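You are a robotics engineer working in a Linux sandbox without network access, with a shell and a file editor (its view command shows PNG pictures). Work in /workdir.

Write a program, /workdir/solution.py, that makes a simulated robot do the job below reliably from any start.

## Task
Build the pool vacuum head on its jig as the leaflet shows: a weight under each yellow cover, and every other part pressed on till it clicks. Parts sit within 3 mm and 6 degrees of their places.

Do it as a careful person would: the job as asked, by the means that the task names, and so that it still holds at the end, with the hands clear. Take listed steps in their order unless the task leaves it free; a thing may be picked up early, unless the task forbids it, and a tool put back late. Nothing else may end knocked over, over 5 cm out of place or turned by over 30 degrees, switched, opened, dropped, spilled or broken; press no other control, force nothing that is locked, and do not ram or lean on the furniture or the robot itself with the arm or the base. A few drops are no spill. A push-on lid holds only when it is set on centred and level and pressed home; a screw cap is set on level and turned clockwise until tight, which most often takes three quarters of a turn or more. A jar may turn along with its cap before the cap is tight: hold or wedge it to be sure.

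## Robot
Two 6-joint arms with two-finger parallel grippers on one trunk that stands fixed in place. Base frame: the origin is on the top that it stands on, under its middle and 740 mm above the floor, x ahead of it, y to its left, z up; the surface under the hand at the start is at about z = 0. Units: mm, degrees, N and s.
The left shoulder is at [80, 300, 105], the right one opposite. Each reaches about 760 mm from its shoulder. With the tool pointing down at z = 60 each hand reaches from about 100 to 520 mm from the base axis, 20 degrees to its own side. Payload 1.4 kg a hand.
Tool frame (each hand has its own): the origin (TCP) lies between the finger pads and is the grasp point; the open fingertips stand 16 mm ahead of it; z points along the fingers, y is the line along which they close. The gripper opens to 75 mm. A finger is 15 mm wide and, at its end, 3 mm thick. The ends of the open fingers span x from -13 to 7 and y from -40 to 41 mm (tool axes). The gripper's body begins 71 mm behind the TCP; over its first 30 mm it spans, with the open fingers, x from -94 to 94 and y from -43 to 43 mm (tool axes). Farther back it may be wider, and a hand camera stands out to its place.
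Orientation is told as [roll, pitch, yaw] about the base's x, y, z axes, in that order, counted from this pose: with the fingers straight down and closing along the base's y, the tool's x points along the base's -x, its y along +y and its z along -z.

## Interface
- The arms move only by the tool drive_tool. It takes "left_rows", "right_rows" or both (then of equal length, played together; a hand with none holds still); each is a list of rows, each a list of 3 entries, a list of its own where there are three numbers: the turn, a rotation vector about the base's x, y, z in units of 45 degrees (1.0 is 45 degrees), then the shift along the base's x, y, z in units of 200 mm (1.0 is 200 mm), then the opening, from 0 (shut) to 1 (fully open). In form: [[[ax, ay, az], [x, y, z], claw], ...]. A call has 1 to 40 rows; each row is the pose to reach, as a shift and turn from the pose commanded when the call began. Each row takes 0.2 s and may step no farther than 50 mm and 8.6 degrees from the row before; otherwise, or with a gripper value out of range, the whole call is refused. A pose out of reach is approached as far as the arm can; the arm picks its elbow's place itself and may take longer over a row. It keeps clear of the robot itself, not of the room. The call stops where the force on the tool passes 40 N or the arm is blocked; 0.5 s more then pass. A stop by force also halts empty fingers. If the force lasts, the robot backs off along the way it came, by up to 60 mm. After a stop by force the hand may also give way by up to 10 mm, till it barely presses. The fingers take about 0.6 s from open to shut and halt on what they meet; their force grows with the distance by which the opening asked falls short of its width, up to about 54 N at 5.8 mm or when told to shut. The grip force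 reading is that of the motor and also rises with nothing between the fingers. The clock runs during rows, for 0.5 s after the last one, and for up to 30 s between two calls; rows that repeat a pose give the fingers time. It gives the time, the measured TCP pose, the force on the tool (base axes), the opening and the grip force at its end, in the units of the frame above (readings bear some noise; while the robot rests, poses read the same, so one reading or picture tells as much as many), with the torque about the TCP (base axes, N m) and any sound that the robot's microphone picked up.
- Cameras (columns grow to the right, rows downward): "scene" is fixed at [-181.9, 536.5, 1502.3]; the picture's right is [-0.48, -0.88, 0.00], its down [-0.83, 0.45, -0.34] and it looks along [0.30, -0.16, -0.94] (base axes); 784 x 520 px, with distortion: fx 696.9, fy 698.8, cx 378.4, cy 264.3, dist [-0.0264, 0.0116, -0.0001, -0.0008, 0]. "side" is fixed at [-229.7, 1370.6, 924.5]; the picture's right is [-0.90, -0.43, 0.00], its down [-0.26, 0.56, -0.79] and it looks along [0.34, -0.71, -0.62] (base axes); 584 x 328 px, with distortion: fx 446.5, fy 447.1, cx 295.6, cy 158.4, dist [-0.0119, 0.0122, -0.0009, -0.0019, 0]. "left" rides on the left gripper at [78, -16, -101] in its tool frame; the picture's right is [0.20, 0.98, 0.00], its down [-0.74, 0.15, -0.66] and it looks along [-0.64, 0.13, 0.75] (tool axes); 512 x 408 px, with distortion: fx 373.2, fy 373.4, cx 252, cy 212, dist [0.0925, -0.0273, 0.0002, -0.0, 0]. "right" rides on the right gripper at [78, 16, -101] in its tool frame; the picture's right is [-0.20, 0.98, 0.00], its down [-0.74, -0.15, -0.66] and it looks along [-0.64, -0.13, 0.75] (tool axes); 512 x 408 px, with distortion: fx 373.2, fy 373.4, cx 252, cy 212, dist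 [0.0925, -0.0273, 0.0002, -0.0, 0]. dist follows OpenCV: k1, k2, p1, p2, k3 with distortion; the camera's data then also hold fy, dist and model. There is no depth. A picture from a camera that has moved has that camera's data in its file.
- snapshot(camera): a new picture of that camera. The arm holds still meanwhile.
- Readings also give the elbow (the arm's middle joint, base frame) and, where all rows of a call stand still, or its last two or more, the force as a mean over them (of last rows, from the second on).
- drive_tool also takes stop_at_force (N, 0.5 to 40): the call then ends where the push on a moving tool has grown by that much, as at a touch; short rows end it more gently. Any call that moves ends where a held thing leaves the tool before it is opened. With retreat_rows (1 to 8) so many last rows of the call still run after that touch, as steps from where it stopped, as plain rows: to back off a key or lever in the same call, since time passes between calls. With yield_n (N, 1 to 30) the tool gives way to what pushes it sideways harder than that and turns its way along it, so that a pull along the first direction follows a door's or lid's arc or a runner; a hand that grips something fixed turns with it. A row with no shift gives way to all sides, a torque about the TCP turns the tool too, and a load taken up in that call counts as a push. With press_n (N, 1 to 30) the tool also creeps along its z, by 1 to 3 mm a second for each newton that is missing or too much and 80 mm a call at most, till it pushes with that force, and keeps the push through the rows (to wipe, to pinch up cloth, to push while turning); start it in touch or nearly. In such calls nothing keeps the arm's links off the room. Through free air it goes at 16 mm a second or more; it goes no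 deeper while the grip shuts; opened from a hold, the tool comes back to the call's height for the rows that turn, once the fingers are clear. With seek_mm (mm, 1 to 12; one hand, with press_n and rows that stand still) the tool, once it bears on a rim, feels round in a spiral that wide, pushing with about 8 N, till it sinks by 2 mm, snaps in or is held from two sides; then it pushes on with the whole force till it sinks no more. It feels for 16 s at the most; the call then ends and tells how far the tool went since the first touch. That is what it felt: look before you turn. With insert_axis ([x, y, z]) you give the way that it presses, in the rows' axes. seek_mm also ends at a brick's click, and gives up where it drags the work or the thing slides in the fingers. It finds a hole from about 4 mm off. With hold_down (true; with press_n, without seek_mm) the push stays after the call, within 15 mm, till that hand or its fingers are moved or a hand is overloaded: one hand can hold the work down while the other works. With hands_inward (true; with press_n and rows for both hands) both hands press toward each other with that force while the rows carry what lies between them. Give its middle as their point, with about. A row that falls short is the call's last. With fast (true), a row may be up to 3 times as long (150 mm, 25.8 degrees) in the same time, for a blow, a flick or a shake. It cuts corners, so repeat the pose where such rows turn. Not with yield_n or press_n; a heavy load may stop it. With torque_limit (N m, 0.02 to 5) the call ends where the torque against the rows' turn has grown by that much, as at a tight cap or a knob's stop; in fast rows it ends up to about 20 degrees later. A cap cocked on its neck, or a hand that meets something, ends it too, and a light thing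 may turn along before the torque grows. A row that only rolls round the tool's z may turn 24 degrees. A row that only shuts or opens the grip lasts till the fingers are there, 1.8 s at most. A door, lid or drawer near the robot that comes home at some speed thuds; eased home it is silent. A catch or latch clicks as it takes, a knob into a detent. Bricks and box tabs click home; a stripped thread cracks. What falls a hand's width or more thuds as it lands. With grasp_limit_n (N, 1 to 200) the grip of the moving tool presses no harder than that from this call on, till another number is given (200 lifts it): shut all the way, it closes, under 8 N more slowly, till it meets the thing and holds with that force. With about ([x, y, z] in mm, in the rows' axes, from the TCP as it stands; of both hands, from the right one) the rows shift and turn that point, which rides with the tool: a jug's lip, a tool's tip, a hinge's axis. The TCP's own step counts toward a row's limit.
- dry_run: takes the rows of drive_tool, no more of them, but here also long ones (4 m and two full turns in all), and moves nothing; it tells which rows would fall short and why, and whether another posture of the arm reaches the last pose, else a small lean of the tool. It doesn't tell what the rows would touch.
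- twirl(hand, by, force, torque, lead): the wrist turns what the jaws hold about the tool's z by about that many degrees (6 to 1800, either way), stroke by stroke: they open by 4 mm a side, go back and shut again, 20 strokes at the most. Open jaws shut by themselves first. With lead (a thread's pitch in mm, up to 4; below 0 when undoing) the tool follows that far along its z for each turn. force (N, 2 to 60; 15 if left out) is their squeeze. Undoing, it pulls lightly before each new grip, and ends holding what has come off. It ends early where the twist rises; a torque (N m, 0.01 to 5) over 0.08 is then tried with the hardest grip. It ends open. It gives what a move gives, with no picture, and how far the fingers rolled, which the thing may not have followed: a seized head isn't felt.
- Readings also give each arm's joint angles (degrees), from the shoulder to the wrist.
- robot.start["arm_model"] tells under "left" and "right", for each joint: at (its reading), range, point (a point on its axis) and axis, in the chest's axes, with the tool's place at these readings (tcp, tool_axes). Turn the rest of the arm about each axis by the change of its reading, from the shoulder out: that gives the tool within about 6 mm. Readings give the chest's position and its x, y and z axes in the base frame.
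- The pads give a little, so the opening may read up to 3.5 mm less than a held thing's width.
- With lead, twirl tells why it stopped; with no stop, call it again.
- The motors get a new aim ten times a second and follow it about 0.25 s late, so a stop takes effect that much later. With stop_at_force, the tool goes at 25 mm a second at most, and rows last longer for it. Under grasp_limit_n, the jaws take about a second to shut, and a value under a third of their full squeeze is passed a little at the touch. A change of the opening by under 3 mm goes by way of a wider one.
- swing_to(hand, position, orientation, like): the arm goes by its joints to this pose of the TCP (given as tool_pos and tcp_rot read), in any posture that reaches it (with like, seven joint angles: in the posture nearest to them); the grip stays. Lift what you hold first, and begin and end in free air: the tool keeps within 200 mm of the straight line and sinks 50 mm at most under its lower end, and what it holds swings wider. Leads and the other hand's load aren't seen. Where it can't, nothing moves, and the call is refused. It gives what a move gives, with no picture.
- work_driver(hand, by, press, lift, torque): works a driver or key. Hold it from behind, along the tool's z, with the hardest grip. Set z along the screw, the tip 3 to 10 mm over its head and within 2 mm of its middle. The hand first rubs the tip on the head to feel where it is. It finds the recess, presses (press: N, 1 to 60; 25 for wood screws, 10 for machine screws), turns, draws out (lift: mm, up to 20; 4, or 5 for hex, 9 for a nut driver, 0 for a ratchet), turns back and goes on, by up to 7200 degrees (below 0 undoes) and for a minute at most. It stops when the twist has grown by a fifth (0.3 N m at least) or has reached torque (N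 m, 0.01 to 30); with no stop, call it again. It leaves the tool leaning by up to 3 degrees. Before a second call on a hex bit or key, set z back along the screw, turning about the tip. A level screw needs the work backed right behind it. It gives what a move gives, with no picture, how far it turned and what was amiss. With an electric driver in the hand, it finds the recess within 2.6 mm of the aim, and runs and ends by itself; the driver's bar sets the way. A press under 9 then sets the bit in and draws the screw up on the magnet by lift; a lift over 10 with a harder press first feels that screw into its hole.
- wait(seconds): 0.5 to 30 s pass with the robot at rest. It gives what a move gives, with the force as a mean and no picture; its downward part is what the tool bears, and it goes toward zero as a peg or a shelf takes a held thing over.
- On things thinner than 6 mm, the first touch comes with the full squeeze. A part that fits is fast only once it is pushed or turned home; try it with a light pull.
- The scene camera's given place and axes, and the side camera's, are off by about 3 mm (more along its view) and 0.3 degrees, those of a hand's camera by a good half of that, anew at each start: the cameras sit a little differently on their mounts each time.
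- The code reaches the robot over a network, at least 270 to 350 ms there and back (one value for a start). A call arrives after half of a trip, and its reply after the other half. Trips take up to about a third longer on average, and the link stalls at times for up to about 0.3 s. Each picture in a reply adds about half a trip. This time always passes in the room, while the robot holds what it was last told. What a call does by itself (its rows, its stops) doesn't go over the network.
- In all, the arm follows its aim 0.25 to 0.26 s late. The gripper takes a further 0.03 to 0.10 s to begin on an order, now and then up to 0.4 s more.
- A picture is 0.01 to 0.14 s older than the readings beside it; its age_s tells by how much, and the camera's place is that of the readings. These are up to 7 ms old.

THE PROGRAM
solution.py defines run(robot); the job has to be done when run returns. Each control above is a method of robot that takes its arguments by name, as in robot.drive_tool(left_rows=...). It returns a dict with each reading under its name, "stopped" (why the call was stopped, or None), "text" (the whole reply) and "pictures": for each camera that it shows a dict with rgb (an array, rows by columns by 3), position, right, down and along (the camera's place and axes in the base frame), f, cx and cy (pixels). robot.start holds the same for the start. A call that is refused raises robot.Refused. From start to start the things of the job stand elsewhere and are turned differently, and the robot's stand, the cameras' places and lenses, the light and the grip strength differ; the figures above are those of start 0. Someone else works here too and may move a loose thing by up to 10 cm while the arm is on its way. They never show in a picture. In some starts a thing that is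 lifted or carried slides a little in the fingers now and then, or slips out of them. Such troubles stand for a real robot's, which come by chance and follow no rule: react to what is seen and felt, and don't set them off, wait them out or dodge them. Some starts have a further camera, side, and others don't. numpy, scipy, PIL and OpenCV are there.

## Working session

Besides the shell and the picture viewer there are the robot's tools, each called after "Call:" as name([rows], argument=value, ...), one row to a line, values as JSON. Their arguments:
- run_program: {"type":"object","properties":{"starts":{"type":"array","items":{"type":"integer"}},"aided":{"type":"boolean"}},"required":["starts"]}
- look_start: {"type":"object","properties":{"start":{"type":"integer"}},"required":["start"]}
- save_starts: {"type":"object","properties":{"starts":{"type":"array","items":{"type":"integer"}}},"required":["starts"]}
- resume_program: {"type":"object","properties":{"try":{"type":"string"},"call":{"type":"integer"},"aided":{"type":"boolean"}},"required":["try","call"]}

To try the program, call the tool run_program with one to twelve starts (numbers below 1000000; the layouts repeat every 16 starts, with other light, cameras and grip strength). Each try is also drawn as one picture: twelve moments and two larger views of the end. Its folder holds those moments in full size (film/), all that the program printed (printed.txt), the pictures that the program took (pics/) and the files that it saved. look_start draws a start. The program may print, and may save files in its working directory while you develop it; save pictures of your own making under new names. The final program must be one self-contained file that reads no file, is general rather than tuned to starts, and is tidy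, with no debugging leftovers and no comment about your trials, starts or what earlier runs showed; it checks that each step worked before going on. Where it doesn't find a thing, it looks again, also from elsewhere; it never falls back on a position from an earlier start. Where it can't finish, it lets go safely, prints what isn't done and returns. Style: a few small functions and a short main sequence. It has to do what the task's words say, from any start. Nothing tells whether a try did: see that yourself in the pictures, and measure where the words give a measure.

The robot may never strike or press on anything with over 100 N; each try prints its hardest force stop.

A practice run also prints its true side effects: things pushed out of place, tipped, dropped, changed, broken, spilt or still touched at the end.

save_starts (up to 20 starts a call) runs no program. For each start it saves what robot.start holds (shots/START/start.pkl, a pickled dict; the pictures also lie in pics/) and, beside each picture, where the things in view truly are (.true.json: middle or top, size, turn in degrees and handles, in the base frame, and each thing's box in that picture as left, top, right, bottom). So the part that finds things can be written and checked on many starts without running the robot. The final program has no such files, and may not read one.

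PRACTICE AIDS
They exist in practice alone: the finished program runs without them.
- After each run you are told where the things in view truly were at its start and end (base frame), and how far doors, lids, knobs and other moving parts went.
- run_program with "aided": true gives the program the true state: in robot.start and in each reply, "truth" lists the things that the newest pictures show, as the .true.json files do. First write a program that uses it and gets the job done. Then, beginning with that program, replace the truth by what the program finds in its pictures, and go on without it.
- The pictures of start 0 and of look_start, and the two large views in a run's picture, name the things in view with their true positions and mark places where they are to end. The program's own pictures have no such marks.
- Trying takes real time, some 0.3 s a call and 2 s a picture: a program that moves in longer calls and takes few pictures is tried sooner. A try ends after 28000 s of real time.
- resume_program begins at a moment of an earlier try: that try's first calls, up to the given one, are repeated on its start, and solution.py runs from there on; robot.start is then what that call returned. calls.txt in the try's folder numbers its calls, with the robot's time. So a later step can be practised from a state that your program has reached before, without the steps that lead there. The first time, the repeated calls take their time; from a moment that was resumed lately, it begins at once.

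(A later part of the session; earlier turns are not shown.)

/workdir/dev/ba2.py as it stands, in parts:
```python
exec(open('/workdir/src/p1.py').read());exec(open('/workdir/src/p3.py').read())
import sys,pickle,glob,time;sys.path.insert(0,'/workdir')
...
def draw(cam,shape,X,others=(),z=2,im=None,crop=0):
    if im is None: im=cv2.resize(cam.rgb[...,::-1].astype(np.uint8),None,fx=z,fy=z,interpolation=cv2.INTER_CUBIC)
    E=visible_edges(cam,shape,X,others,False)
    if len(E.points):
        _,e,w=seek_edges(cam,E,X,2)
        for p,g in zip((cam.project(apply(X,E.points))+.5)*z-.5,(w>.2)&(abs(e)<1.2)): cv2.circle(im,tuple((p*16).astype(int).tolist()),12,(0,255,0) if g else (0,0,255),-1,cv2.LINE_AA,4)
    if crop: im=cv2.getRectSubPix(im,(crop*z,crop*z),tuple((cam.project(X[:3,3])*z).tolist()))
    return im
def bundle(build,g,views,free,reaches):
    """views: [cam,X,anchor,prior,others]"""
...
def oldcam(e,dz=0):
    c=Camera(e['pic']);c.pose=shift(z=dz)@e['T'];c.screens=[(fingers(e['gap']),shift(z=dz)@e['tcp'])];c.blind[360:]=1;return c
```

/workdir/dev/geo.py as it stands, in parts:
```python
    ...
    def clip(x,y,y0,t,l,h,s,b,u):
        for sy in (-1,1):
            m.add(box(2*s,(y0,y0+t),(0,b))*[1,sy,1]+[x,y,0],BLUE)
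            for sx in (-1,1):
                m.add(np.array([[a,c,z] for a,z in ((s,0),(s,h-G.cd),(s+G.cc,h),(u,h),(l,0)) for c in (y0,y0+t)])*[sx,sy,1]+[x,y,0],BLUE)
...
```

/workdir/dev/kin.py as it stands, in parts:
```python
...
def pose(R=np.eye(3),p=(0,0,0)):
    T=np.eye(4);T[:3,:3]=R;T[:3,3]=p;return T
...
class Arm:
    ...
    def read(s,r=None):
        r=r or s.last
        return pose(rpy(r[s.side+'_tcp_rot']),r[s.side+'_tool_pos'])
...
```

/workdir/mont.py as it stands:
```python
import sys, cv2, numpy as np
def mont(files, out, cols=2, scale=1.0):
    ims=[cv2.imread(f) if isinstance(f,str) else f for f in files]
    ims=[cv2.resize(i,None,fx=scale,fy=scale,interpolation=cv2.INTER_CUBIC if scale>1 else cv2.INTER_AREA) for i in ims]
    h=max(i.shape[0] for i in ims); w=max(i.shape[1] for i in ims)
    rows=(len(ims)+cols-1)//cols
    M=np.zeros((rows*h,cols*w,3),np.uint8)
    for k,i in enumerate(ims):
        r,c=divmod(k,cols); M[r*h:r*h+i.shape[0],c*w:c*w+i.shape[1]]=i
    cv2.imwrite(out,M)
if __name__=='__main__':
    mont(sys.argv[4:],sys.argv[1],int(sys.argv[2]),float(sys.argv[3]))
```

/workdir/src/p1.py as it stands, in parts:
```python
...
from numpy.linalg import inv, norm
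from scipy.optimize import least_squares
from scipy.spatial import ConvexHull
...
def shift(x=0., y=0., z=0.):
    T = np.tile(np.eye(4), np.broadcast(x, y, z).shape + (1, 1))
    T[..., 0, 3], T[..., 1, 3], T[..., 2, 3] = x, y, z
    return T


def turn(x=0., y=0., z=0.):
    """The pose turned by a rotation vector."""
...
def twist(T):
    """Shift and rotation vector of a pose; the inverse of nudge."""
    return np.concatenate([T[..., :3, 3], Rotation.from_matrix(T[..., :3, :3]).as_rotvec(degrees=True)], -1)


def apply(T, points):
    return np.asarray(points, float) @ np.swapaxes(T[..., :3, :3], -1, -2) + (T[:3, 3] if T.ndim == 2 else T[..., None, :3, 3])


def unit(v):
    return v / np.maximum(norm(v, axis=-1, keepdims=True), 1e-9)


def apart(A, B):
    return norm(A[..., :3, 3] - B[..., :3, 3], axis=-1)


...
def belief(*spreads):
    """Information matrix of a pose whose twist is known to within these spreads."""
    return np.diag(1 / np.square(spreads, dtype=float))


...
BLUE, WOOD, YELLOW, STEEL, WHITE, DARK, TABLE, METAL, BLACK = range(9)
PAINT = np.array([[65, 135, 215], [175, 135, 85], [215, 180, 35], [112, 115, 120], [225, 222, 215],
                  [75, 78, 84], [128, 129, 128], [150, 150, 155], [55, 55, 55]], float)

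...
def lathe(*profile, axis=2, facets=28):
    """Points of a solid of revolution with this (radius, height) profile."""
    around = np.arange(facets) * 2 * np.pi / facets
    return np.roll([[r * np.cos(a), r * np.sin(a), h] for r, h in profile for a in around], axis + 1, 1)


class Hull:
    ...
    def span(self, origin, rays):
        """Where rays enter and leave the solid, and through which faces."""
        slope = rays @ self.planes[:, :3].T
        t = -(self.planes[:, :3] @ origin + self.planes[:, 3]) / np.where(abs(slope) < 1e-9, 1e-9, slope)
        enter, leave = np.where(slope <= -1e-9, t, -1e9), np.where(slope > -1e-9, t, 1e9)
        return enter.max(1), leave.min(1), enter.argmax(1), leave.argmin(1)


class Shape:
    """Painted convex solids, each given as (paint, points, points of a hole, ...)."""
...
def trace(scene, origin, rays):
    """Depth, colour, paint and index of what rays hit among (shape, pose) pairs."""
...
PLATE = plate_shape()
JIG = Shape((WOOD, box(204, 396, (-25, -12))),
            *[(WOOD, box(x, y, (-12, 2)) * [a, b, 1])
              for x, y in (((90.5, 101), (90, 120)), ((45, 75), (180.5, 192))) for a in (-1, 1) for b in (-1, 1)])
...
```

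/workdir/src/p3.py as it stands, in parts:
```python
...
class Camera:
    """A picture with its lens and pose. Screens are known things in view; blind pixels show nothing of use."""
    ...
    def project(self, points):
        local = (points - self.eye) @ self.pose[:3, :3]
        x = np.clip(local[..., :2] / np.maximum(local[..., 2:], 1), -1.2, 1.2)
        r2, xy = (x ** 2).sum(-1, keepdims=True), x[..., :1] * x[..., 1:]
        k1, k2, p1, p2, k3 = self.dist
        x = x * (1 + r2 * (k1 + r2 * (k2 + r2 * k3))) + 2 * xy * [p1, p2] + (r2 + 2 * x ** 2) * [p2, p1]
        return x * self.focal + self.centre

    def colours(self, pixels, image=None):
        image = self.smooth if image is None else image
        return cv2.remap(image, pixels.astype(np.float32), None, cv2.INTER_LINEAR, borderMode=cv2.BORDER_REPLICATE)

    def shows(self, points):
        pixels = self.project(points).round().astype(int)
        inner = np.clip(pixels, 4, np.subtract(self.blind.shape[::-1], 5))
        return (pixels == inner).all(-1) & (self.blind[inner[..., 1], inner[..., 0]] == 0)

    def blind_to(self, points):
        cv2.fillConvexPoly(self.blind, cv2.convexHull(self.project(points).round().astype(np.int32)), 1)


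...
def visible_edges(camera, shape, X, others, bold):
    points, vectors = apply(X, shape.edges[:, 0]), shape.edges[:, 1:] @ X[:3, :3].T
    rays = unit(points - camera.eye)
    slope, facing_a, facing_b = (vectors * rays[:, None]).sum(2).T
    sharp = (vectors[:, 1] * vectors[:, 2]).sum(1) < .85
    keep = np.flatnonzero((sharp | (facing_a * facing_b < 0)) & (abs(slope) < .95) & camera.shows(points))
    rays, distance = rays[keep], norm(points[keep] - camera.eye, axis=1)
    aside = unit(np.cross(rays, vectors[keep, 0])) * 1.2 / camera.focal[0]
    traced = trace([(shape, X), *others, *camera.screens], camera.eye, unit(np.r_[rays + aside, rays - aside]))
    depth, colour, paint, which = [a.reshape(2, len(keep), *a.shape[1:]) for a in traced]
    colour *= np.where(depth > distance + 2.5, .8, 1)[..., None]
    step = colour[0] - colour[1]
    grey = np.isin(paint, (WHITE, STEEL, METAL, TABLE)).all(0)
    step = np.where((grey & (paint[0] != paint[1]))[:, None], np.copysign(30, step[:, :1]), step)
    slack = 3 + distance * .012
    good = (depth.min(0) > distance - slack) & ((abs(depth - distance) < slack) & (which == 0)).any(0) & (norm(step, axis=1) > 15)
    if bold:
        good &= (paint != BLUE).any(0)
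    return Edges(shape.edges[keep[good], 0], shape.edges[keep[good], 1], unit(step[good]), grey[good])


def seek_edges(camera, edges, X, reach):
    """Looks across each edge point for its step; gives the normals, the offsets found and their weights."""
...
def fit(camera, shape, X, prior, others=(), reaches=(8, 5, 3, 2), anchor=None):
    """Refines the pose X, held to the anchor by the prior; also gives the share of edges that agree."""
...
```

View /workdir/v/a.png

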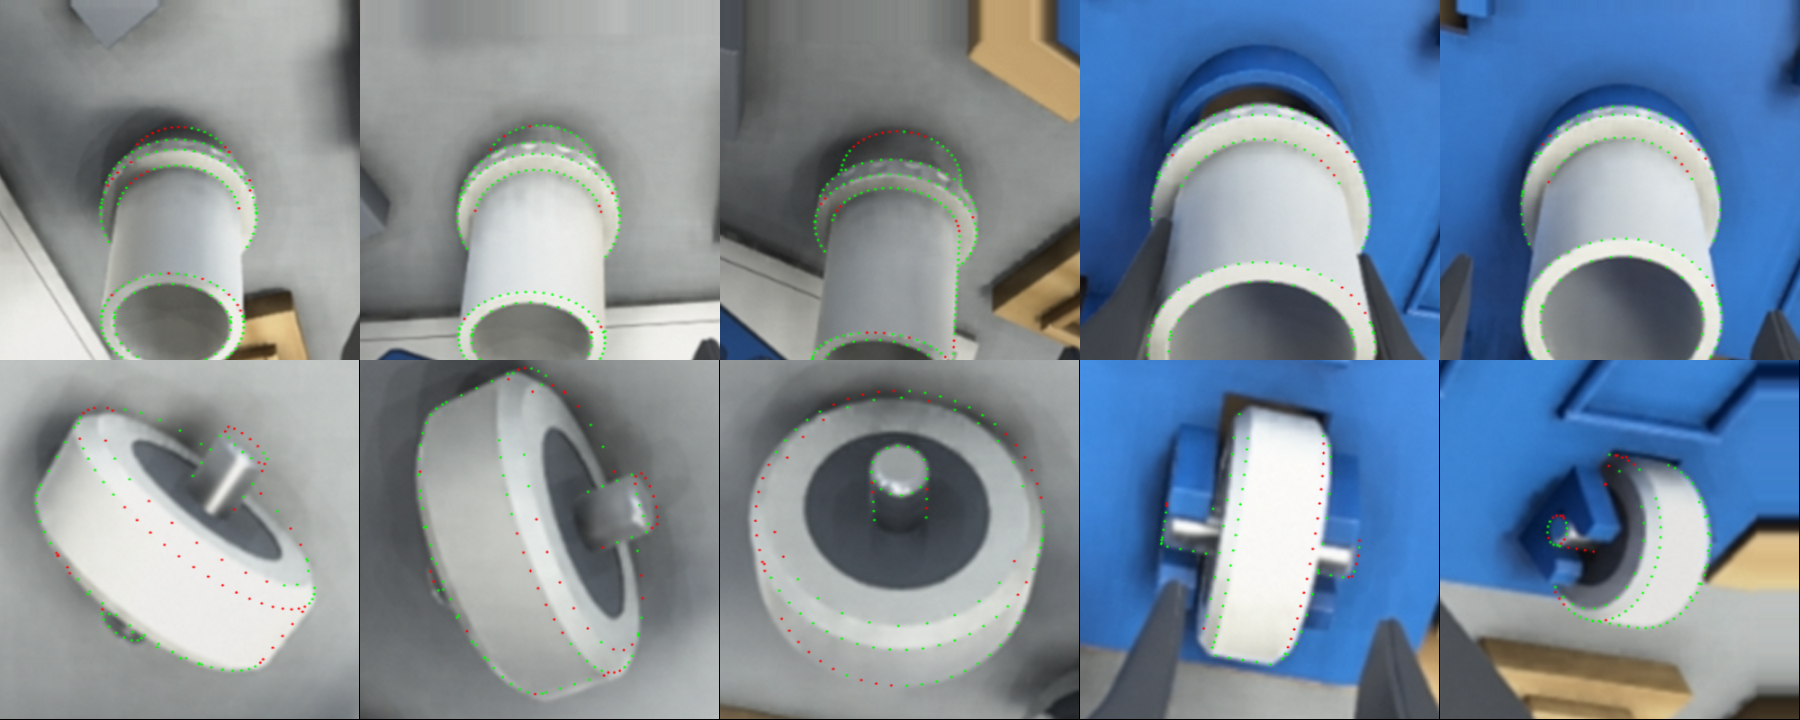

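View /workdir/v/b.png

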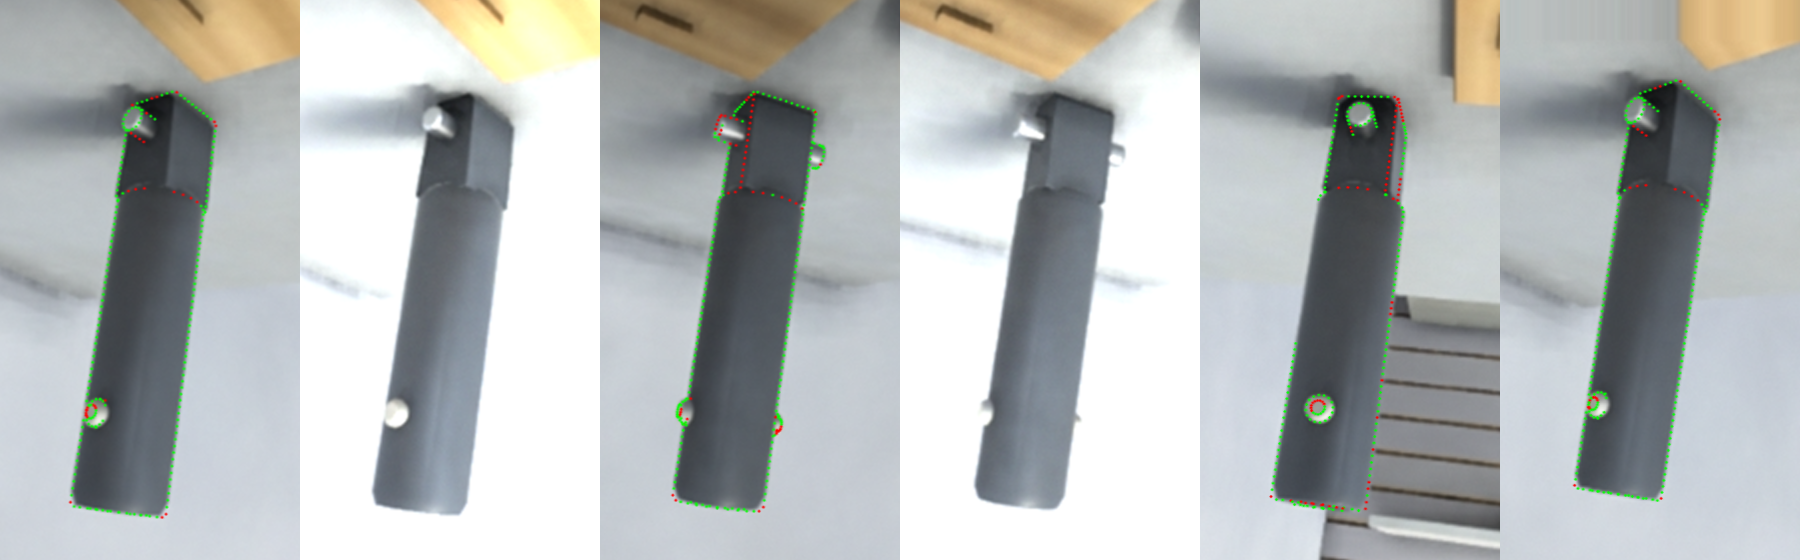

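```bash
cd /workdir; sed -i 's/    slack = 3 + distance \* .012/    slack = np.where(sharp[keep], 3, 12) + distance * .012/' src/p3.py; cat > t.py <<'E'
exec(open('/workdir/dev/ba2.py').read())
l6=pickle.load(open('runs/006_start0/log.pkl','rb'))[0];l8=pickle.load(open('runs/008_start0/log.pkl','rb'))
P=shift(267,348,25)
def platefit(c):
    X,s=fit(c,PLATE,P,belief(20,20,8,3,3,5),[(JIG,P)],(12,8,5,3,2));c.pose=P@inv(X)@c.pose;c.screens=[(a,P@inv(X)@b) for a,b in c.screens];return c
def wheel(r,w,cw,cr,hr,ar,al):
    sym=lambda *p,**k:lathe(*[(a,s*b) for a,b in p for s in(1,-1)],axis=1,**k)
    return Shape((WHITE,sym((r,w-cw),(r-cr,w))),(DARK,sym((hr,w+.1))),(METAL,sym((ar,al),facets=16)))
g=dict(r=19,w=7.2,cw=1.8,cr=2,hr=11.8,ar=3.4,al=15)
X=shift(108,660,18.6)@turn(z=97);pr=belief(10,10,1.5,1,.1,8)
V=[[oldcam(l6[i],3),X,X,pr,[]] for i in(13,14,15,16)]
X=shift(107,662,18.6)@turn(z=97);V+=[[oldcam(l8[i],-.7),X,X,pr,[]] for i in(6,7)]
X=P@shift(58,145,9.3);V+=[[platefit(oldcam(l8[i],-.7)),X,X,belief(.4,1,.4,1,.1,1),[(PLATE,P)]] for i in(10,11,16)]
for v in V: v[1]=fit(v[0],wheel(**g),v[1],v[3],v[4],(25,15,10,6,4))[0]
bundle(wheel,g,V,list(g)[1:],(4,3,3,3,2,2,2))
for v in V: print(twist(inv(v[2])@v[1]))
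mont([draw(v[0],wheel(**g),v[1],v[4],z=3,crop=133) for v in V[:3]+V[-4:-2]],'v/a.png',5,.8)
E
python3 t.py
```

```text
score [0.54 0.6  0.69 0.39 0.55 0.55 0.59 0.73 0.69] {'r': 19, 'w': 7.18, 'cw': 1.69, 'cr': 2.38, 'hr': 11.83, 'ar': 3.41, 'al': 15.12}
[-0.12 -0.37  0.5  -0.41 -0.   -0.58]
[-0.03  0.59  1.21 -0.62 -0.    0.99]
[ 0.07  1.06  1.19 -0.51 -0.   -0.02]
[-0.28  0.63  1.76 -0.5   0.    1.41]
[ 1.85  2.35  0.23 -0.01 -0.    1.08]
[ 1.97  2.47 -0.22  0.23 -0.    0.88]
[-0.02  0.88  0.01 -0.43  0.   -0.06]
[ 0.11  0.6   0.05 -0.26  0.   -0.26]
[-0.15  0.53 -0.07 -0.13  0.   -0.34]
```

View /workdir/v/a.png

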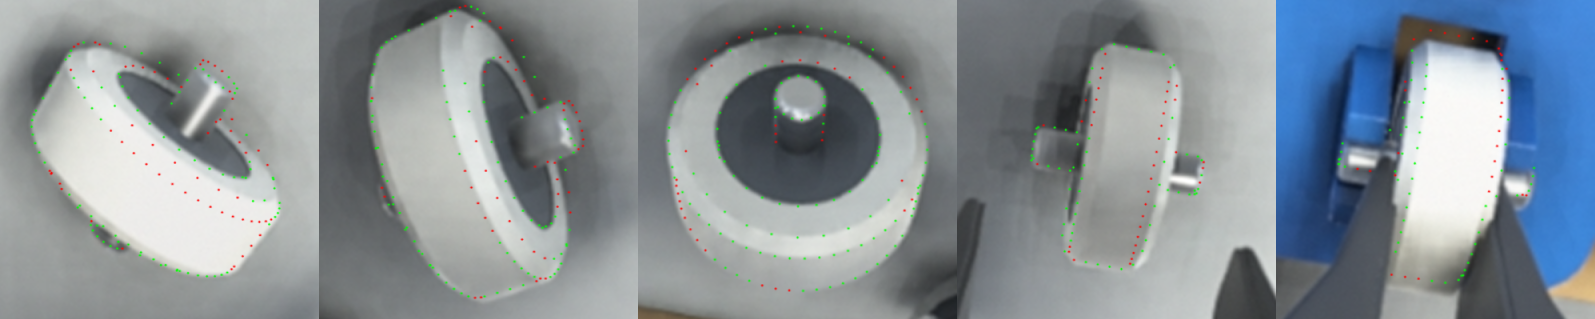

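```bash
cd /workdir; sed -i 's/18\.6/18.1/g; s/list(g)\[1:\]/list(g)/; s/g=dict(r=19,w=7.2,cw=1.8,cr=2,hr=11.8,ar=3.4,al=15)/g=dict(r=18,w=7,cw=1.5,cr=1.5,hr=11.5,ar=3.3,al=14)/; s/belief(10,10,1.5,1,.1,8)/belief(10,10,.7,1,.1,8)/' t.py; python3 t.py
```

```text
score [0.52 0.61 0.7  0.37 0.59 0.54 0.53 0.74 0.72] {'r': 19.47, 'w': 7.21, 'cw': 1.76, 'cr': 2.47, 'hr': 12.07, 'ar': 3.55, 'al': 14.81}
[ 0.3  -0.45 -0.03 -0.19  0.    0.28]
[ 1.43 -0.44 -0.   -0.67 -0.    0.94]
[-0.08 -0.96  0.31 -0.82 -0.    0.07]
[ 1.22  1.13  0.44 -0.67  0.   -1.43]
[ 2.27  2.27 -0.02 -0.24  0.    1.21]
[ 2.52  3.68  0.03 -0.32  0.    0.7 ]
[-0.07  0.81 -0.03 -0.33  0.   -0.1 ]
[ 0.1   0.53  0.02 -0.29 -0.   -0.36]
[-0.24  0.29 -0.22 -0.11  0.   -0.23]
```

View /workdir/v/a.png

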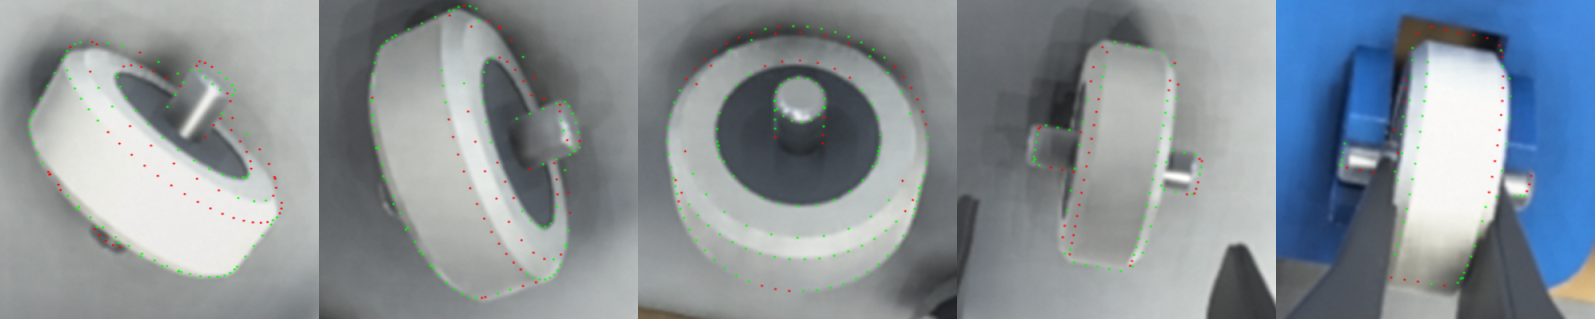

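```bash
cd /workdir; sed -i 's/belief(10,10,.7,1,.1,8)/belief(10,10,.7,8,.1,8)/; s/18\.1/18.4/g' t.py; python3 t.py
```

```text
score [0.73 0.82 0.37 0.7  0.69 0.75 0.48 0.76 0.69] {'r': 19.41, 'w': 7.15, 'cw': 2.04, 'cr': 2.1, 'hr': 12.18, 'ar': 3.6, 'al': 14.67}
[ 0.3  -1.29 -0.13 -5.05 -0.   -0.27]
[ 1.1  -0.61  0.52 -4.86 -0.   -0.11]
[ -0.08   3.98  -0.33 -19.37  -0.01  -0.3 ]
[ 0.9   0.98  0.36 -5.14 -0.   -0.62]
[ 2.15  1.42 -0.07 -4.08  0.    0.1 ]
[ 2.38  2.45  0.01 -5.35  0.   -0.81]
[-0.02  0.7   0.04 -0.43  0.    0.27]
[ 0.08  0.42  0.02 -0.16 -0.   -0.4 ]
[-0.28  0.24 -0.24  0.09  0.   -0.21]
```

View /workdir/v/a.png

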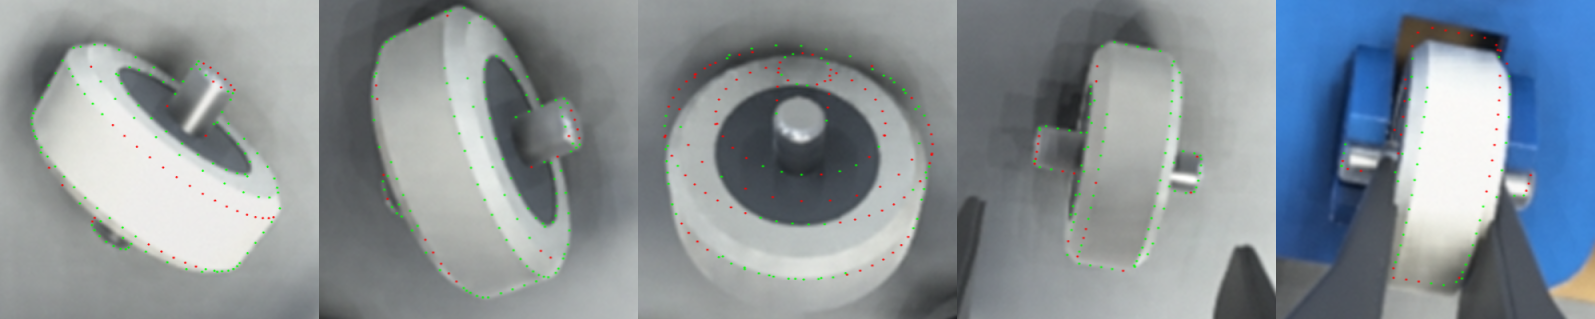

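```bash
cd /workdir/src; cat > p2.py <<'E'
WALL = Shape((TABLE, box((415, 500), (-900, 900), (-25, 900))))


@dataclass(eq=False)
class Grip:
    """The tool's pose in a part's frame. A grip that does not suit the seat serves to move the part."""
    pose: np.ndarray
    width: float
    cost: float
    suits_seat: bool = True


@dataclass(eq=False)
class Kind:
    """A kind of part. Its frame is at its middle, turned as it sits on the plate."""
    name: str
    shape: Shape
    seats: list        # (x, y, z) on the plate
    twins: np.ndarray  # turns that leave the part as it was
    rests: list        # (turn, yaws) in which it can lie; the first is the one in which it goes on
    grips: list
    entry: float       # height over its seat from which it can touch the plate
    clicks: bool = True

    def height(self, X):
        return -(self.shape.points @ X[2, :3]).min()


def pinch(x, z, tilt, heading=0):
    """The tool coming down on a point, tilted about the line along which it closes, with its tips 5 mm past it."""
    return turn(z=heading) @ shift(x, 0, z) @ turn(y=tilt) @ DOWN @ shift(z=-11)


def block_grips(length, width, z):
    tilts = range(-56, 41, 8)
    return ([Grip(pinch(x, z - abs(t) / 30, t), width, abs(t) / 8 + abs(x) / 2) for t in tilts for x in (0, -12, 12)]
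            + [Grip(pinch(0, z - abs(t) / 30, t, 90), length, abs(t) / 8 + length ** 3 / 15000) for t in tilts])


def wheel_grips():
    tread = [Grip(pinch(0, 0, t, 90), 38, abs(t) / 8, False) for t in range(-80, 81, 5)]
    return [Grip(pinch(0, 14.5, 0), 14, 0)] + tread


def handle_grips():
    """The pads keep off the buttons: above them, or beside them."""
    on_top = [Grip(pinch(0, 54, t, h), 28, abs(t) / 12 + min(h, 180 - h) / 15 + 2) for t in range(-50, 51, 10) for h in range(0, 180, 15)]
    below = [Grip(pinch(0, z, t, h), 28, abs(t) / 12 + min(h, 180 - h) / 15 + 3) for z in (15, -10) for h in range(0, 180, 15)
             for t in (*range(-110, -49, 10), *range(40, 111, 10))]
    return on_top + below


def both_sides(*profile, facets=28):
    return lathe(*[(r, side * h) for r, h in profile for side in (-1, 1)], axis=1, facets=facets)


HALF, WHOLE = range(0, 180, 15), range(0, 360, 30)
ENDS = turn(z=[0, 180])
WEIGHT = Kind('weight', Shape((STEEL, box(56, 28, 14))),
              [(x, y, 7) for x, y in POCKETS], np.r_[ENDS, ENDS @ turn(x=180)],
              [(ORIGIN, HALF), (turn(x=90), HALF)], block_grips(56, 28, 3), 4, clicks=False)
COVER = Kind('cover', Shape((YELLOW, box(70, 42, 18), box(64, 36, (-9.01, 6)))),
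             [(x, y, 9) for x, y in POCKETS], ENDS,
             [(ORIGIN, HALF), (turn(x=180), HALF), (turn(x=90), range(0, 360, 15)), (turn(y=90), range(0, 360, 15))],
             block_grips(70, 42, 1) + [Grip(pinch(0, 0, t), 42, 10, False) for t in (*range(-180, -59, 15), *range(60, 180, 15))], 5)
WHEEL = Kind('wheel', Shape((WHITE, both_sides((19.2, 5), (17.2, 7))), (DARK, both_sides((12, 7.1))), (METAL, both_sides((3.5, 14.7), facets=16))),
             [(x, y, 9) for x, y in WINDOWS], (ENDS[:, None] @ turn(y=np.arange(0, 360, 5))).reshape(-1, 4, 4),
             [(ORIGIN, HALF), (turn(x=60), WHOLE)], wheel_grips(), 12)
CUFF = Kind('hose cuff', Shape((WHITE, lathe((19.2, -12.5), (19.2, 33.5)), lathe((15.8, -34), (15.8, 33.51))),
                               (WHITE, lathe((24.2, -17.5), (24.2, -12.5)), lathe((15.8, -34), (15.8, 33.51))),
                               (WHITE, lathe((18.5, -33.5), (18.5, -17.5)), lathe((15.8, -34), (15.8, 33.51)))),
            [(*RING, 36.4)], turn(z=np.arange(0, 360, 10)),
            [(ORIGIN, [0]), (turn(y=96), range(0, 360, 20)), (turn(x=180), [0])],
            [Grip(pinch(0, 14, t), 38, abs(t) / 10, abs(t) < 70) for t in range(-180, 180, 10)], 16)
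HANDLE = Kind('handle', Shape((DARK, lathe((14.3, -32.4), (14.3, 66.5)), lathe((10.7, 0), (10.7, 66.51))), (DARK, box(20, 22.7, (-66.5, -32.4))),
                              (METAL, both_sides((4, 18.8), facets=16) - [0, 0, 55.3]), (WHITE, both_sides((4.2, 15.2), (2, 17.2), facets=16) + [0, 0, 39.5])),
              [(*YOKE, 67.8)], ENDS,
              [(ORIGIN, range(0, 180, 30)), (turn(y=90), range(0, 360, 10))], handle_grips(), 22)
KINDS = WEIGHT, COVER, WHEEL, CUFF, HANDLE


@dataclass(eq=False)
class Part:
    kind: Kind
    pose: np.ndarray


# ---------------------------------------------------------------- a height map of the bench

class Relief:
    CORNER, STEP, SIZE = np.array([-500, -600]), 2, (700, 900)

    def __init__(self, things, ground=None):
        self.heights = np.zeros(self.SIZE, np.float32) if ground is None else ground.heights.copy()
        self.widened = {}
        for shape, X in things:
            for _, body, _ in shape.solids:
                corners = np.stack(self.cells(apply(X, body.points)), -1)
                (x0, y0), (x1, y1) = corners.min(0), corners.max(0) + 1
                points = np.stack(np.meshgrid(range(x0, x1), range(y0, y1), [0], indexing='ij'), -1) * self.STEP + [*self.CORNER, 0]
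                sky = apply(X, body.middle) + [0, 0, 1e5]
                rays = unit(points.reshape(-1, 3) - sky)
                enter, leave, _, _ = body.span(apply(inv(X), sky), rays @ X[:3, :3])
                tops = np.where(enter < leave, sky[2] + enter * rays[:, 2], 0).reshape(x1 - x0, y1 - y0)
                self.heights[x0:x1, y0:y1] = np.maximum(self.heights[x0:x1, y0:y1], tops)

    def cells(self, points):
        cells = np.clip(np.rint((points[..., :2] - self.CORNER) / self.STEP).astype(int), 0, np.subtract(self.SIZE, 1))
        return cells[..., 0], cells[..., 1]

    def at(self, points, radius=0):
        """The greatest height within a radius of each point."""
        if radius not in self.widened:
            size = 2 * int(radius / self.STEP) + 1
            self.widened[radius] = cv2.dilate(self.heights, cv2.getStructuringElement(cv2.MORPH_ELLIPSE, (size, size)))
        return self.widened[radius][self.cells(points)]
E
cat > p4.py <<'E'


# ---------------------------------------------------------------- finding parts in a picture

GRAIN = 1.6  # mm to a pixel of the patches that are compared


def tints(rgb):
    """Log brightness, warmth, and how yellow and how otherwise coloured each pixel is."""
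    red, green, blue = np.moveaxis(np.log(rgb + 10), -1, 0)
    warmth = red - blue
    yellow = np.clip((np.minimum(warmth, warmth - 2.2 * (red - green)) - .45) / .3, 0, 1)
    return (red + green + blue) / 3, warmth, yellow, np.clip((abs(warmth - .05) - .35) / .15, 0, 1) * (1 - yellow)


def contours(rgb):
    """Four channels that tell the direction of edges, with and without their sign, whatever the light."""
    light, warmth, _, coloured = tints(cv2.GaussianBlur(rgb.astype(np.float32), (0, 0), .7))
    light, warmth = [cv2.Sobel(a, -1, 1, 0) / 8 + 1j * cv2.Sobel(a, -1, 0, 1) / 8 for a in (light, warmth / 2)]
    signed = .7 * light / np.hypot(abs(light), .06) * (1 - coloured)
    plain = (light ** 2 + warmth ** 2) / (abs(light) ** 2 + abs(warmth) ** 2 + .04 ** 2)
    return np.dstack([signed.real, signed.imag, plain.real, plain.imag]).astype(np.float32)


def sight_lines(azimuth, elevation, distance, reach):
    """A square of vectors from the eye, across the line of sight."""
    steps = np.arange(-int(reach / GRAIN), int(reach / GRAIN) + 1) * GRAIN
    axes = (turn(z=azimuth) @ turn(y=elevation))[:3, :3].T
    return axes[0] * distance - steps[:, None] * axes[1] - steps[:, None, None] * axes[2]


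def picture_of(shape, X, eye, lines):
    """How a shape would look along these lines: its contours, the pixels it covers and those it bears on."""
    _, colour, _, which = trace([(shape, X)], eye, unit(lines.reshape(-1, 3)))
    inside = (which == 0).reshape(lines.shape[:2]).astype(np.float32)
    return contours(colour.reshape(lines.shape)), inside, cv2.dilate(inside, np.ones((5, 5)))


@lru_cache(maxsize=80)
def templates(kind, elevation, distance):
    lines = sight_lines(0, elevation, distance, kind.shape.radius * distance / (distance - kind.shape.radius / 2) + 5)
    eye = -lines[len(lines) // 2, len(lines) // 2]
    poses = [(index, turn(z=yaw) @ rest) for index, (rest, yaws) in enumerate(kind.rests) for yaw in yaws]
    return [(index, X, picture_of(kind.shape, X, eye, lines)) for index, X in poses]


class Patch:
    """The picture around a point, as a camera turned toward that point would see it."""

    def __init__(self, camera, point, reach):
        line = point - camera.eye
        self.azimuth, self.distance = np.degrees(np.arctan2(line[1], line[0])), norm(line)
        self.elevation = np.degrees(np.arcsin(-line[2] / self.distance))
        self.lines = sight_lines(self.azimuth, self.elevation, self.distance, reach)
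        blur = .4 * GRAIN * camera.focal[0] / self.distance
        rgb = camera.colours(camera.project(camera.eye + self.lines), cv2.GaussianBlur(camera.rgb, (0, 0), blur) if blur > .5 else camera.rgb)
        clear = trace(camera.screens, camera.eye, unit(self.lines.reshape(-1, 3)))[0].reshape(rgb.shape[:2]) > self.distance + 30
        self.seen = cv2.erode((clear & camera.shows(camera.eye + self.lines)).astype(np.float32), np.ones((3, 3)))
        self.contours = contours(rgb) * self.seen[..., None]
        self.energy = (self.contours ** 2).sum(2)
        _, _, self.yellow, self.coloured = tints(rgb)

    def likeness(self, kind, template):
        """How well the template matches at each place; 1 is perfect."""
        def slide(a, b):
            return np.maximum(cv2.matchTemplate(a, b, cv2.TM_CCORR), 0)

        wanted, inside, around = template
        energy = (wanted ** 2).sum(2)
        expected = energy.sum() if self.seen.all() else np.maximum(slide(self.seen, energy), .6 * energy.sum())
        wrong = (1 - self.yellow if kind is COVER else self.yellow + self.coloured) * self.seen
        shape = slide(self.contours, wanted) / np.sqrt(expected * np.maximum(slide(self.energy, around), expected / 2) + 1e-3)
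        return shape - .6 * slide(wrong, inside) / (inside.sum() + 1)


def search(camera, kind, point, reach, ground):
    """(likeness, pose) of the best place near a point for each way the kind can lie, best first."""
    line = point - camera.eye
    elevation = 6 * round(np.degrees(np.arcsin(-line[2] / norm(line))) / 6)
    options = templates(kind, elevation, min(1.3 ** round(np.log(norm(line)) / np.log(1.3)), 1000))
    margin = len(options[0][2][0]) // 2
    patch = Patch(camera, point, reach + margin * GRAIN)
    found = []
    for rest, X, template in options:
        scores = patch.likeness(kind, template)
        row, column = np.unravel_index(scores.argmax(), scores.shape)
        line, height = patch.lines[row + margin, column + margin], kind.height(X)
        spot = point
        for _ in range(2):
            spot = camera.eye + line * (ground.at(spot) + height - camera.eye[2]) / min(line[2], -1)
        found.append((scores.max() - .03 * rest, shift(*spot) @ turn(z=patch.azimuth) @ X))
    return sorted(found, key=lambda item: -item[0])


def top_view(camera, plate, z, step=4):
    """Points of the bench on a level grid, their colours and which of them are seen."""
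    x, y = np.meshgrid(np.arange(-60, plate[0, 3] + 410, step), np.arange(-260, 1000, step), indexing='ij')
    points = np.dstack([x, y, np.full(x.shape, z)])
    return points, camera.colours(camera.project(points)), camera.shows(points)


def spots(camera, plate):
    """(point, kinds) of whatever stands out from the bench as yellow, bright or dark."""
    points, rgb, seen = top_view(camera, plate, 15)
    light, _, yellow, coloured = tints(rgb)
    grey = ((1 - yellow - coloured) * seen).astype(np.float32)
    level = cv2.GaussianBlur(light * grey, (0, 0), 14) / (cv2.GaussianBlur(grey, (0, 0), 14) + 1e-3)
    contrast = (light - level) * grey
    for evidence, size, least, kinds in ((yellow * seen, 3, .3, [COVER]), (contrast, 1.5, .07, [WHEEL, CUFF]),
                                         (-contrast, 2, .09, [WEIGHT]), (-contrast, 3, .25, [HANDLE])):
        evidence = cv2.GaussianBlur(np.maximum(evidence, 0).astype(np.float32), (0, 0), size)
        peaks = (evidence >= cv2.dilate(evidence, np.ones((11, 11)))) & (evidence > least)
        yield from ((point, kinds) for point in points[peaks])


def detect(camera, plate, ground, kinds):
    """(likeness, part) of everything in the picture that could be a part, best first."""
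    found = []
    for point, likely in spots(camera, plate):
        for kind in set(likely) & set(kinds):
            score, X = search(camera, kind, point, .8 * kind.shape.radius + 6, ground)[0]
            found.append((score, Part(kind, X)))
    return sorted(found, key=lambda item: -item[0])


def find_plate(camera, guess, reach):
    """Places the plate by its blue outline, within a reach of a guess, and then by its edges."""
    steps = np.arange(-reach - 210, reach + 210, 3) + 1.5
    grid = np.stack(np.meshgrid(steps, steps, [0], indexing='ij'), -1)[:, :, 0]
    inner = grid[reach // 3:-reach // 3, reach // 3:-reach // 3]
    outline = ((abs(inner) < [90, 180, 1]).all(2) & (norm(inner[:, :, None, :2] - np.array([*WINDOWS, RING]), axis=3).min(2) > 12))
    best = []
    for yaw in range(-20, 21):
        points = apply(guess @ turn(z=yaw), grid)
        blue = ((tints(camera.colours(camera.project(points)))[1] < -.4) - .5) * camera.shows(points)
        scores = cv2.matchTemplate(blue.astype(np.float32), outline.astype(np.float32) - .5, cv2.TM_CCORR)
        offset = np.multiply(np.unravel_index(scores.argmax(), scores.shape), 3) - reach
        best.append((scores.max(), guess @ turn(z=yaw) @ shift(*offset)))
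    return max(best, key=lambda item: item[0])[1]
E
cat > /workdir/dev/lib.py <<'E'
import glob
for f in sorted(glob.glob('/workdir/src/p[1-9].py')): exec(compile(open(f).read(),f,'exec'))
import sys,pickle,time,json;sys.path.insert(0,'/workdir')
from mont import mont
np.set_printoptions(precision=2,suppress=True,linewidth=170)
def draw(cam,shape,X,others=(),z=2,im=None,crop=0):
    if im is None: im=cv2.resize(cam.rgb[...,::-1].astype(np.uint8),None,fx=z,fy=z,interpolation=cv2.INTER_CUBIC)
    E=visible_edges(cam,shape,X,others,False)
    if len(E.points):
        _,e,w=seek_edges(cam,E,X,2)
        for p,g in zip((cam.project(apply(X,E.points))+.5)*z-.5,(w>.2)&(abs(e)<1.2)): cv2.circle(im,tuple((p*16).astype(int).tolist()),12,(0,255,0) if g else (0,0,255),-1,cv2.LINE_AA,4)
    if crop: im=cv2.getRectSubPix(im,(crop*z,crop*z),tuple((cam.project(X[:3,3])*z).tolist()))
    return im
E
cd /workdir; cat > t.py <<'E'
exec(open('/workdir/dev/lib.py').read())
for s in map(int,sys.argv[1:]):
    lg=pickle.load(open(glob.glob(f'runs/01[01]_start{s}/log.pkl')[0],'rb'));c=Camera(lg[0]['pic']);t=time.time()
    P=find_plate(c,shift(300,350,25),210);P,sc=fit(c,PLATE,P,belief(10,10,.1,.1,.1,3),[(JIG,P)],(5,3,2));t1=time.time()
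    G=Relief([(x,P) for x in(PLATE,JIG,BOARDS)]);c.blind_to(apply(P,LEAFLET.points))
    c.blind_to(lathe((55,0),(45,1200)));c.blind_to(box(80,204,(0,8))+[60,300,0]);c.blind_to(np.r_[lathe((50,0),(50,140))+[60,300,0],box(90,90,90)+[-20,360,340]])
    F=detect(c,P,G,KINDS);print(s,twist(P),round(sc,2),len(F),'%.1f %.1f'%(t1-t,time.time()-t1))
    for k in KINDS:
        o=[];seen=[]
        for sc,p in F:
            if p.kind is k and all(apart(p.pose,q)>25 for q in seen) and len(o)<len(k.seats)+2:
                seen.append(p.pose);T=[x for x in lg[0]['truth'] if k.name in x['name'].split()[1] and norm(np.subtract(x['centre'],p.pose[:3,3]))<22]
                if T:
                    a=(np.degrees(np.arctan2(p.pose[1,1],p.pose[0,1]))-T[0]['yaw']+90)%180-90;ly=(T[0]['centre'][2]==14)!=(abs(p.pose[2,1])>.5)
                    o.append('%.2f'%sc+('(a%d)'%a if abs(a)>15 else '')+('(rest)' if ly else ''))
                else: o.append('[%.2f %d %d %d]'%(sc,*p.pose[:3,3]))
        print('   ',k.name[:4],' '.join(o))
E
python3 t.py 16 17 & python3 t.py 26 29 > /tmp/o2; wait; cat /tmp/o2
```

```text
16 [267.72 352.33  25.02   0.01  -0.04   0.2 ] 0.76 178 3.3 43.5
    weig 0.71 0.59 0.59(rest) [0.56 568 -74 7] [0.55 698 64 14] 0.52
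    cove 0.65 0.60 0.55 0.53
    whee 0.89 0.75 0.73 0.73 0.71(a-17) 0.70 0.69 0.63 [0.56 449 464 14] [0.49 12 443 19]
    hose [0.63 429 457 33] [0.52 -19 -122 22] [0.51 -85 922 22]
    hand [0.69 474 766 66] [0.44 397 1022 14] [0.40 294 962 14]
17 [319.44 352.79  25.    -0.    -0.     0.02] 0.76 215 2.1 46.1
    weig [0.65 -78 470 7] [0.59 -78 -103 7] [0.59 -79 166 7] [0.59 590 965 7] [0.58 523 965 7] [0.54 293 965 7]
    cove 0.57 0.56 0.53 0.53
    whee 0.72 0.68 0.68 0.67 0.65 0.63 0.60 0.60 [0.57 451 415 14] [0.46 555 555 19]
    hose [0.65 454 407 33] [0.46 517 362 22] [0.46 565 551 22]
    hand [0.43 522 618 66] [0.41 623 960 14] [0.37 90 959 14]
26 [269.04 350.18  24.99  -0.    -0.    -0.12] 0.78 179 2.9 45.3
    weig [0.75 487 372 7] 0.68(rest) [0.65 483 557 7] [0.62 470 91 14] [0.61 604 0 7] 0.61
    cove 0.59 0.57 0.56 0.55
    whee 0.76 0.75 0.69 0.69 0.67 0.67 0.62 0.61 [0.52 441 455 14] [0.41 107 -241 19]
    hose [0.66 431 450 33] [0.45 373 578 22] [0.42 -67 912 22]
    hand [0.44 60 3 66] [0.39 208 955 14] [0.37 -10 955 14]
29 [266.93 349.72  25.     0.01  -0.04   0.45] 0.75 134 2.1 26.8
    weig [0.69 96 960 7] 0.68 [0.68 701 627 7] 0.64 [0.57 199 -36 7] [0.55 698 80 14]
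    cove 0.68 0.67 0.66 0.66
    whee 0.78 0.69 0.68 0.67 0.63 0.58 0.56 [0.52 436 343 14] [0.39 -3 522 19] [0.38 534 815 19]
    hose [0.69 417 336 33] [0.42 121 348 22] [0.41 -23 524 22]
    hand [0.70 469 750 66] [0.43 95 952 14] [0.42 386 1017 14]
```

```bash
cd /workdir; python3 - <<'E'
s=open('src/p4.py').read()
s=s.replace("light, warmth, _, coloured = tints(cv2.Gau","light, warmth, yellow, coloured = tints(cv2.Gau").replace(".06) * (1 - coloured)",".06) * (1 - cv2.dilate(yellow + coloured, np.ones((3, 3))))")
s=s.replace("return np.dstack([signed.real, signed.imag, plain.real, plain.imag]).astype(np.float32)","return np.array([signed.real, signed.imag, plain.real, plain.imag], np.float32)")
i=s.index("def picture_of");j=s.index("def top_view")
s=s[:i]+'''def picture_of(shape, X, eye, lines):
    """How a shape would look along these lines: its contours, their energy, the pixels it bears on and those it covers."""
    _, colour, _, which = trace([(shape, X)], eye, unit(lines.reshape(-1, 3)))
    inside = (which == 0).reshape(lines.shape[:2]).astype(np.float32)
    wanted = contours(colour.reshape(lines.shape))
    return np.array([*wanted, (wanted ** 2).sum(0), cv2.dilate(inside, np.ones((5, 5))), inside / (inside.sum() + 1)])


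@lru_cache(maxsize=40)
def templates(kind, elevation, distance):
    lines = sight_lines(0, elevation, distance, kind.shape.radius * distance / (distance - kind.shape.radius / 2) + 4)
    eye = -lines[len(lines) // 2, len(lines) // 2]
    poses = [(index, turn(z=yaw) @ rest) for index, (rest, yaws) in enumerate(kind.rests) for yaw in yaws]
    return poses, np.array([picture_of(kind.shape, X, eye, lines) for _, X in poses])


def bearing(camera, point):
    """Azimuth, elevation and distance of the line of sight to a point."""
    line = point - camera.eye
    return np.degrees(np.arctan2(line[1], line[0])), np.degrees(np.arcsin(-unit(line)[2])), norm(line)


def likeness(camera, kind, lines, pictures):
    """How well each picture of a kind matches the camera's at each place along these lines; 1 is perfect."""
    distance = norm(lines, axis=2).min()
    blur = .4 * GRAIN * camera.focal[0] / distance
    rgb = camera.colours(camera.project(camera.eye + lines), cv2.GaussianBlur(camera.rgb, (0, 0), blur) if blur > .5 else camera.rgb)
    clear = trace(camera.screens, camera.eye, unit(lines.reshape(-1, 3)))[0].reshape(rgb.shape[:2]) > distance + 30
    seen = cv2.erode((clear & camera.shows(camera.eye + lines)).astype(np.float32), np.ones((3, 3)))
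    found, (_, _, yellow, coloured) = contours(rgb) * seen, tints(rgb)
    wrong = (1 - yellow if kind is COVER else yellow + coloured) * seen
    size, places = [fft.next_fast_len(len(lines), True)] * 2, len(lines) - pictures.shape[-1] + 1
    products = fft.rfft2(np.array([*found, seen, (found ** 2).sum(0), wrong]), size) * fft.rfft2(pictures, size).conj()
    sums = fft.irfft2(np.array([products[:, :4].sum(1), *products[:, 4:].swapaxes(0, 1)]), size)
    shared, expected, present, miscoloured = sums[..., :places, :places]
    expected = np.maximum(expected, .6 * pictures[:, 4].sum((1, 2))[:, None, None])
    return shared / np.sqrt(expected * np.maximum(present, expected)) - .6 * miscoloured


def search(camera, kind, point, reach, ground):
    """(likeness, pose) of the best place near a point for each way the kind can lie, best first."""
    azimuth, elevation, distance = bearing(camera, point)
    poses, pictures = templates(kind, 8 * round(elevation / 8), min(1.3 ** round(np.log(distance) / np.log(1.3)), 1000))
    margin = pictures.shape[-1] // 2
    lines = sight_lines(azimuth, elevation, distance, reach + margin * GRAIN)
    found = []
    for (rest, X), scores in zip(poses, likeness(camera, kind, lines, pictures)):
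        row, column = np.unravel_index(scores.argmax(), scores.shape)
        line, spot = lines[row + margin, column + margin], point
        for _ in range(2):
            spot = camera.eye + line * (ground.at(spot) + kind.height(X) - camera.eye[2]) / min(line[2], -1)
        found.append((scores.max() - .05 * bool(rest), shift(*spot) @ turn(z=azimuth) @ X))
    return sorted(found, key=lambda item: -item[0])


'''+s[j:]
s=s.replace("np.arange(-60, plate[0, 3] + 410, step), np.arange(-260, 1000, step)","np.arange(-30, plate[0, 3] + 385, step), np.arange(-230, plate[1, 3] + 570, step)")
s=s.replace("for yaw in range(-20, 21):","for yaw in range(-15, 16, 2):")
open('src/p4.py','w').write(s)
s=open('src/p1.py').read()
s=s.replace("from scipy.optimize","from scipy import fft\nfrom scipy.optimize").replace("[112, 115, 120]","[92, 95, 100]").replace("[75, 78, 84]","[66, 69, 74]")
open('src/p1.py','w').write(s)
E
python3 t.py 16 17 28 & python3 t.py 26 29 23 > /tmp/o2; wait; cat /tmp/o2
```

```text
16 [267.71 352.34  25.02   0.01  -0.03   0.19] 0.76 136 1.4 9.2
    weig 0.56 0.55 0.54 0.50 [0.48 166 344 26] [0.47 101 393 7]
    cove 0.67 0.65 0.60 0.60
    whee 0.85 0.75 0.74 0.73 0.71 0.70 0.68 0.61 [0.44 448 464 14] [0.41 -41 -114 19]
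    hose [0.57 431 458 33] [0.49 -19 -122 22] [0.43 366 761 33]
    hand [0.61 475 767 66] [0.34 40 -278 14] [0.25 89 374 66]
17 [319.43 352.76  25.    -0.01  -0.     0.01] 0.77 169 1.1 9.3
    weig [0.57 468 81 14] [0.53 516 546 13] 0.45 [0.42 41 29 7] [0.42 419 297 27] 0.42(rest)
    cove 0.64 0.63 0.63 0.59
    whee 0.69 0.68 0.67 0.66 0.64 0.64 0.63 0.60 [0.54 452 415 14] [0.44 679 617 19]
    hose [0.70 454 409 33] [0.39 565 552 22] [0.32 611 573 22]
    hand [0.43 522 618 66] [0.32 462 392 66] [0.29 83 -269 66]
28 [263.35 349.74  24.99   0.01  -0.     0.29] 0.71 133 0.8 4.0
    weig 0.63 0.58 0.51 [0.45 363 405 26] 0.41 [0.41 363 358 26]
    cove 0.68 0.66 0.63 0.58
    whee 0.70 0.68 0.67 0.65 0.64 0.63 0.57 0.51 [0.47 436 465 14] [0.38 -8 404 19]
    hose [0.56 429 465 33] [0.34 382 303 22] [0.32 -23 403 22]
    hand [0.40 310 775 66] [0.22 39 38 66] [0.19 96 338 66]
26 [269.02 350.18  24.99  -0.01  -0.    -0.11] 0.78 145 1.4 8.4
    weig 0.58 0.54 0.53 0.50 [0.48 172 405 26] [0.43 386 499 14]
    cove 0.66 0.66 0.64 0.64
    whee 0.73 0.71 0.70 0.69 0.68 0.66 0.64 0.59 [0.51 440 455 14] [0.29 107 -242 19]
    hose [0.66 431 451 33] [0.32 182 703 33] [0.30 281 568 22]
    hand [0.35 436 451 66] [0.33 248 347 108] [0.31 60 3 66]
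29 [266.93 349.72  25.     0.01  -0.04   0.45] 0.75 114 1.0 5.3
    weig 0.63 0.53 [0.49 88 475 7] [0.48 117 373 14] 0.46 [0.42 489 773 7]
    cove 0.75 0.73 0.72 0.71
    whee 0.75 0.71 0.68 0.65 0.63 0.57 0.55 [0.50 437 344 14] [0.29 535 816 19] [0.26 471 785 19]
    hose [0.68 416 336 33] [0.30 395 591 22] [0.29 -19 522 22]
    hand [0.65 468 751 66] [0.31 93 461 14] [0.18 291 793 66]
23 [268.02 349.29  24.99   0.01  -0.     0.01] 0.78 127 0.7 4.1
    weig 0.58 [0.51 -36 218 7] 0.49 0.48 0.46 [0.44 59 -213 7]
    cove 0.68 0.65 0.64 0.63
    whee 0.79 0.75 0.71 0.71 0.69 0.68 0.63 0.62 [0.49 414 342 14] [0.40 671 40 19]
    hose [0.70 406 346 33] [0.38 223 771 33] [0.36 443 233 22]
    hand [0.38 -10 237 66] [0.32 87 -208 66] [0.32 143 485 66]
```

```bash
cd /workdir; cat > t2.py <<'E'
exec(open('/workdir/dev/lib.py').read())
ims=[]
for s in (17,26,28,23):
    lg=pickle.load(open(glob.glob(f'runs/01[01]_start{s}/log.pkl')[0],'rb'));c=Camera(lg[0]['pic'])
    points,rgb,seen=top_view(c,shift(300,350,25),15,1.6);light,_,y,col=tints(rgb);grey=((1-y-col)*seen).astype(np.float32)
    level=cv2.GaussianBlur(light*grey,(0,0),35)/(cv2.GaussianBlur(grey,(0,0),35)+1e-3)
    im=np.clip(128+(light-level)*200,0,255)[...,None]*grey[...,None]+(1-grey[...,None])*np.array([128,128,100]);ims.append(im[::-1,::-1].astype(np.uint8))
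mont(ims,'v/a.png',2,1.15)
E
python3 t2.py
```

```text
(no output)
```

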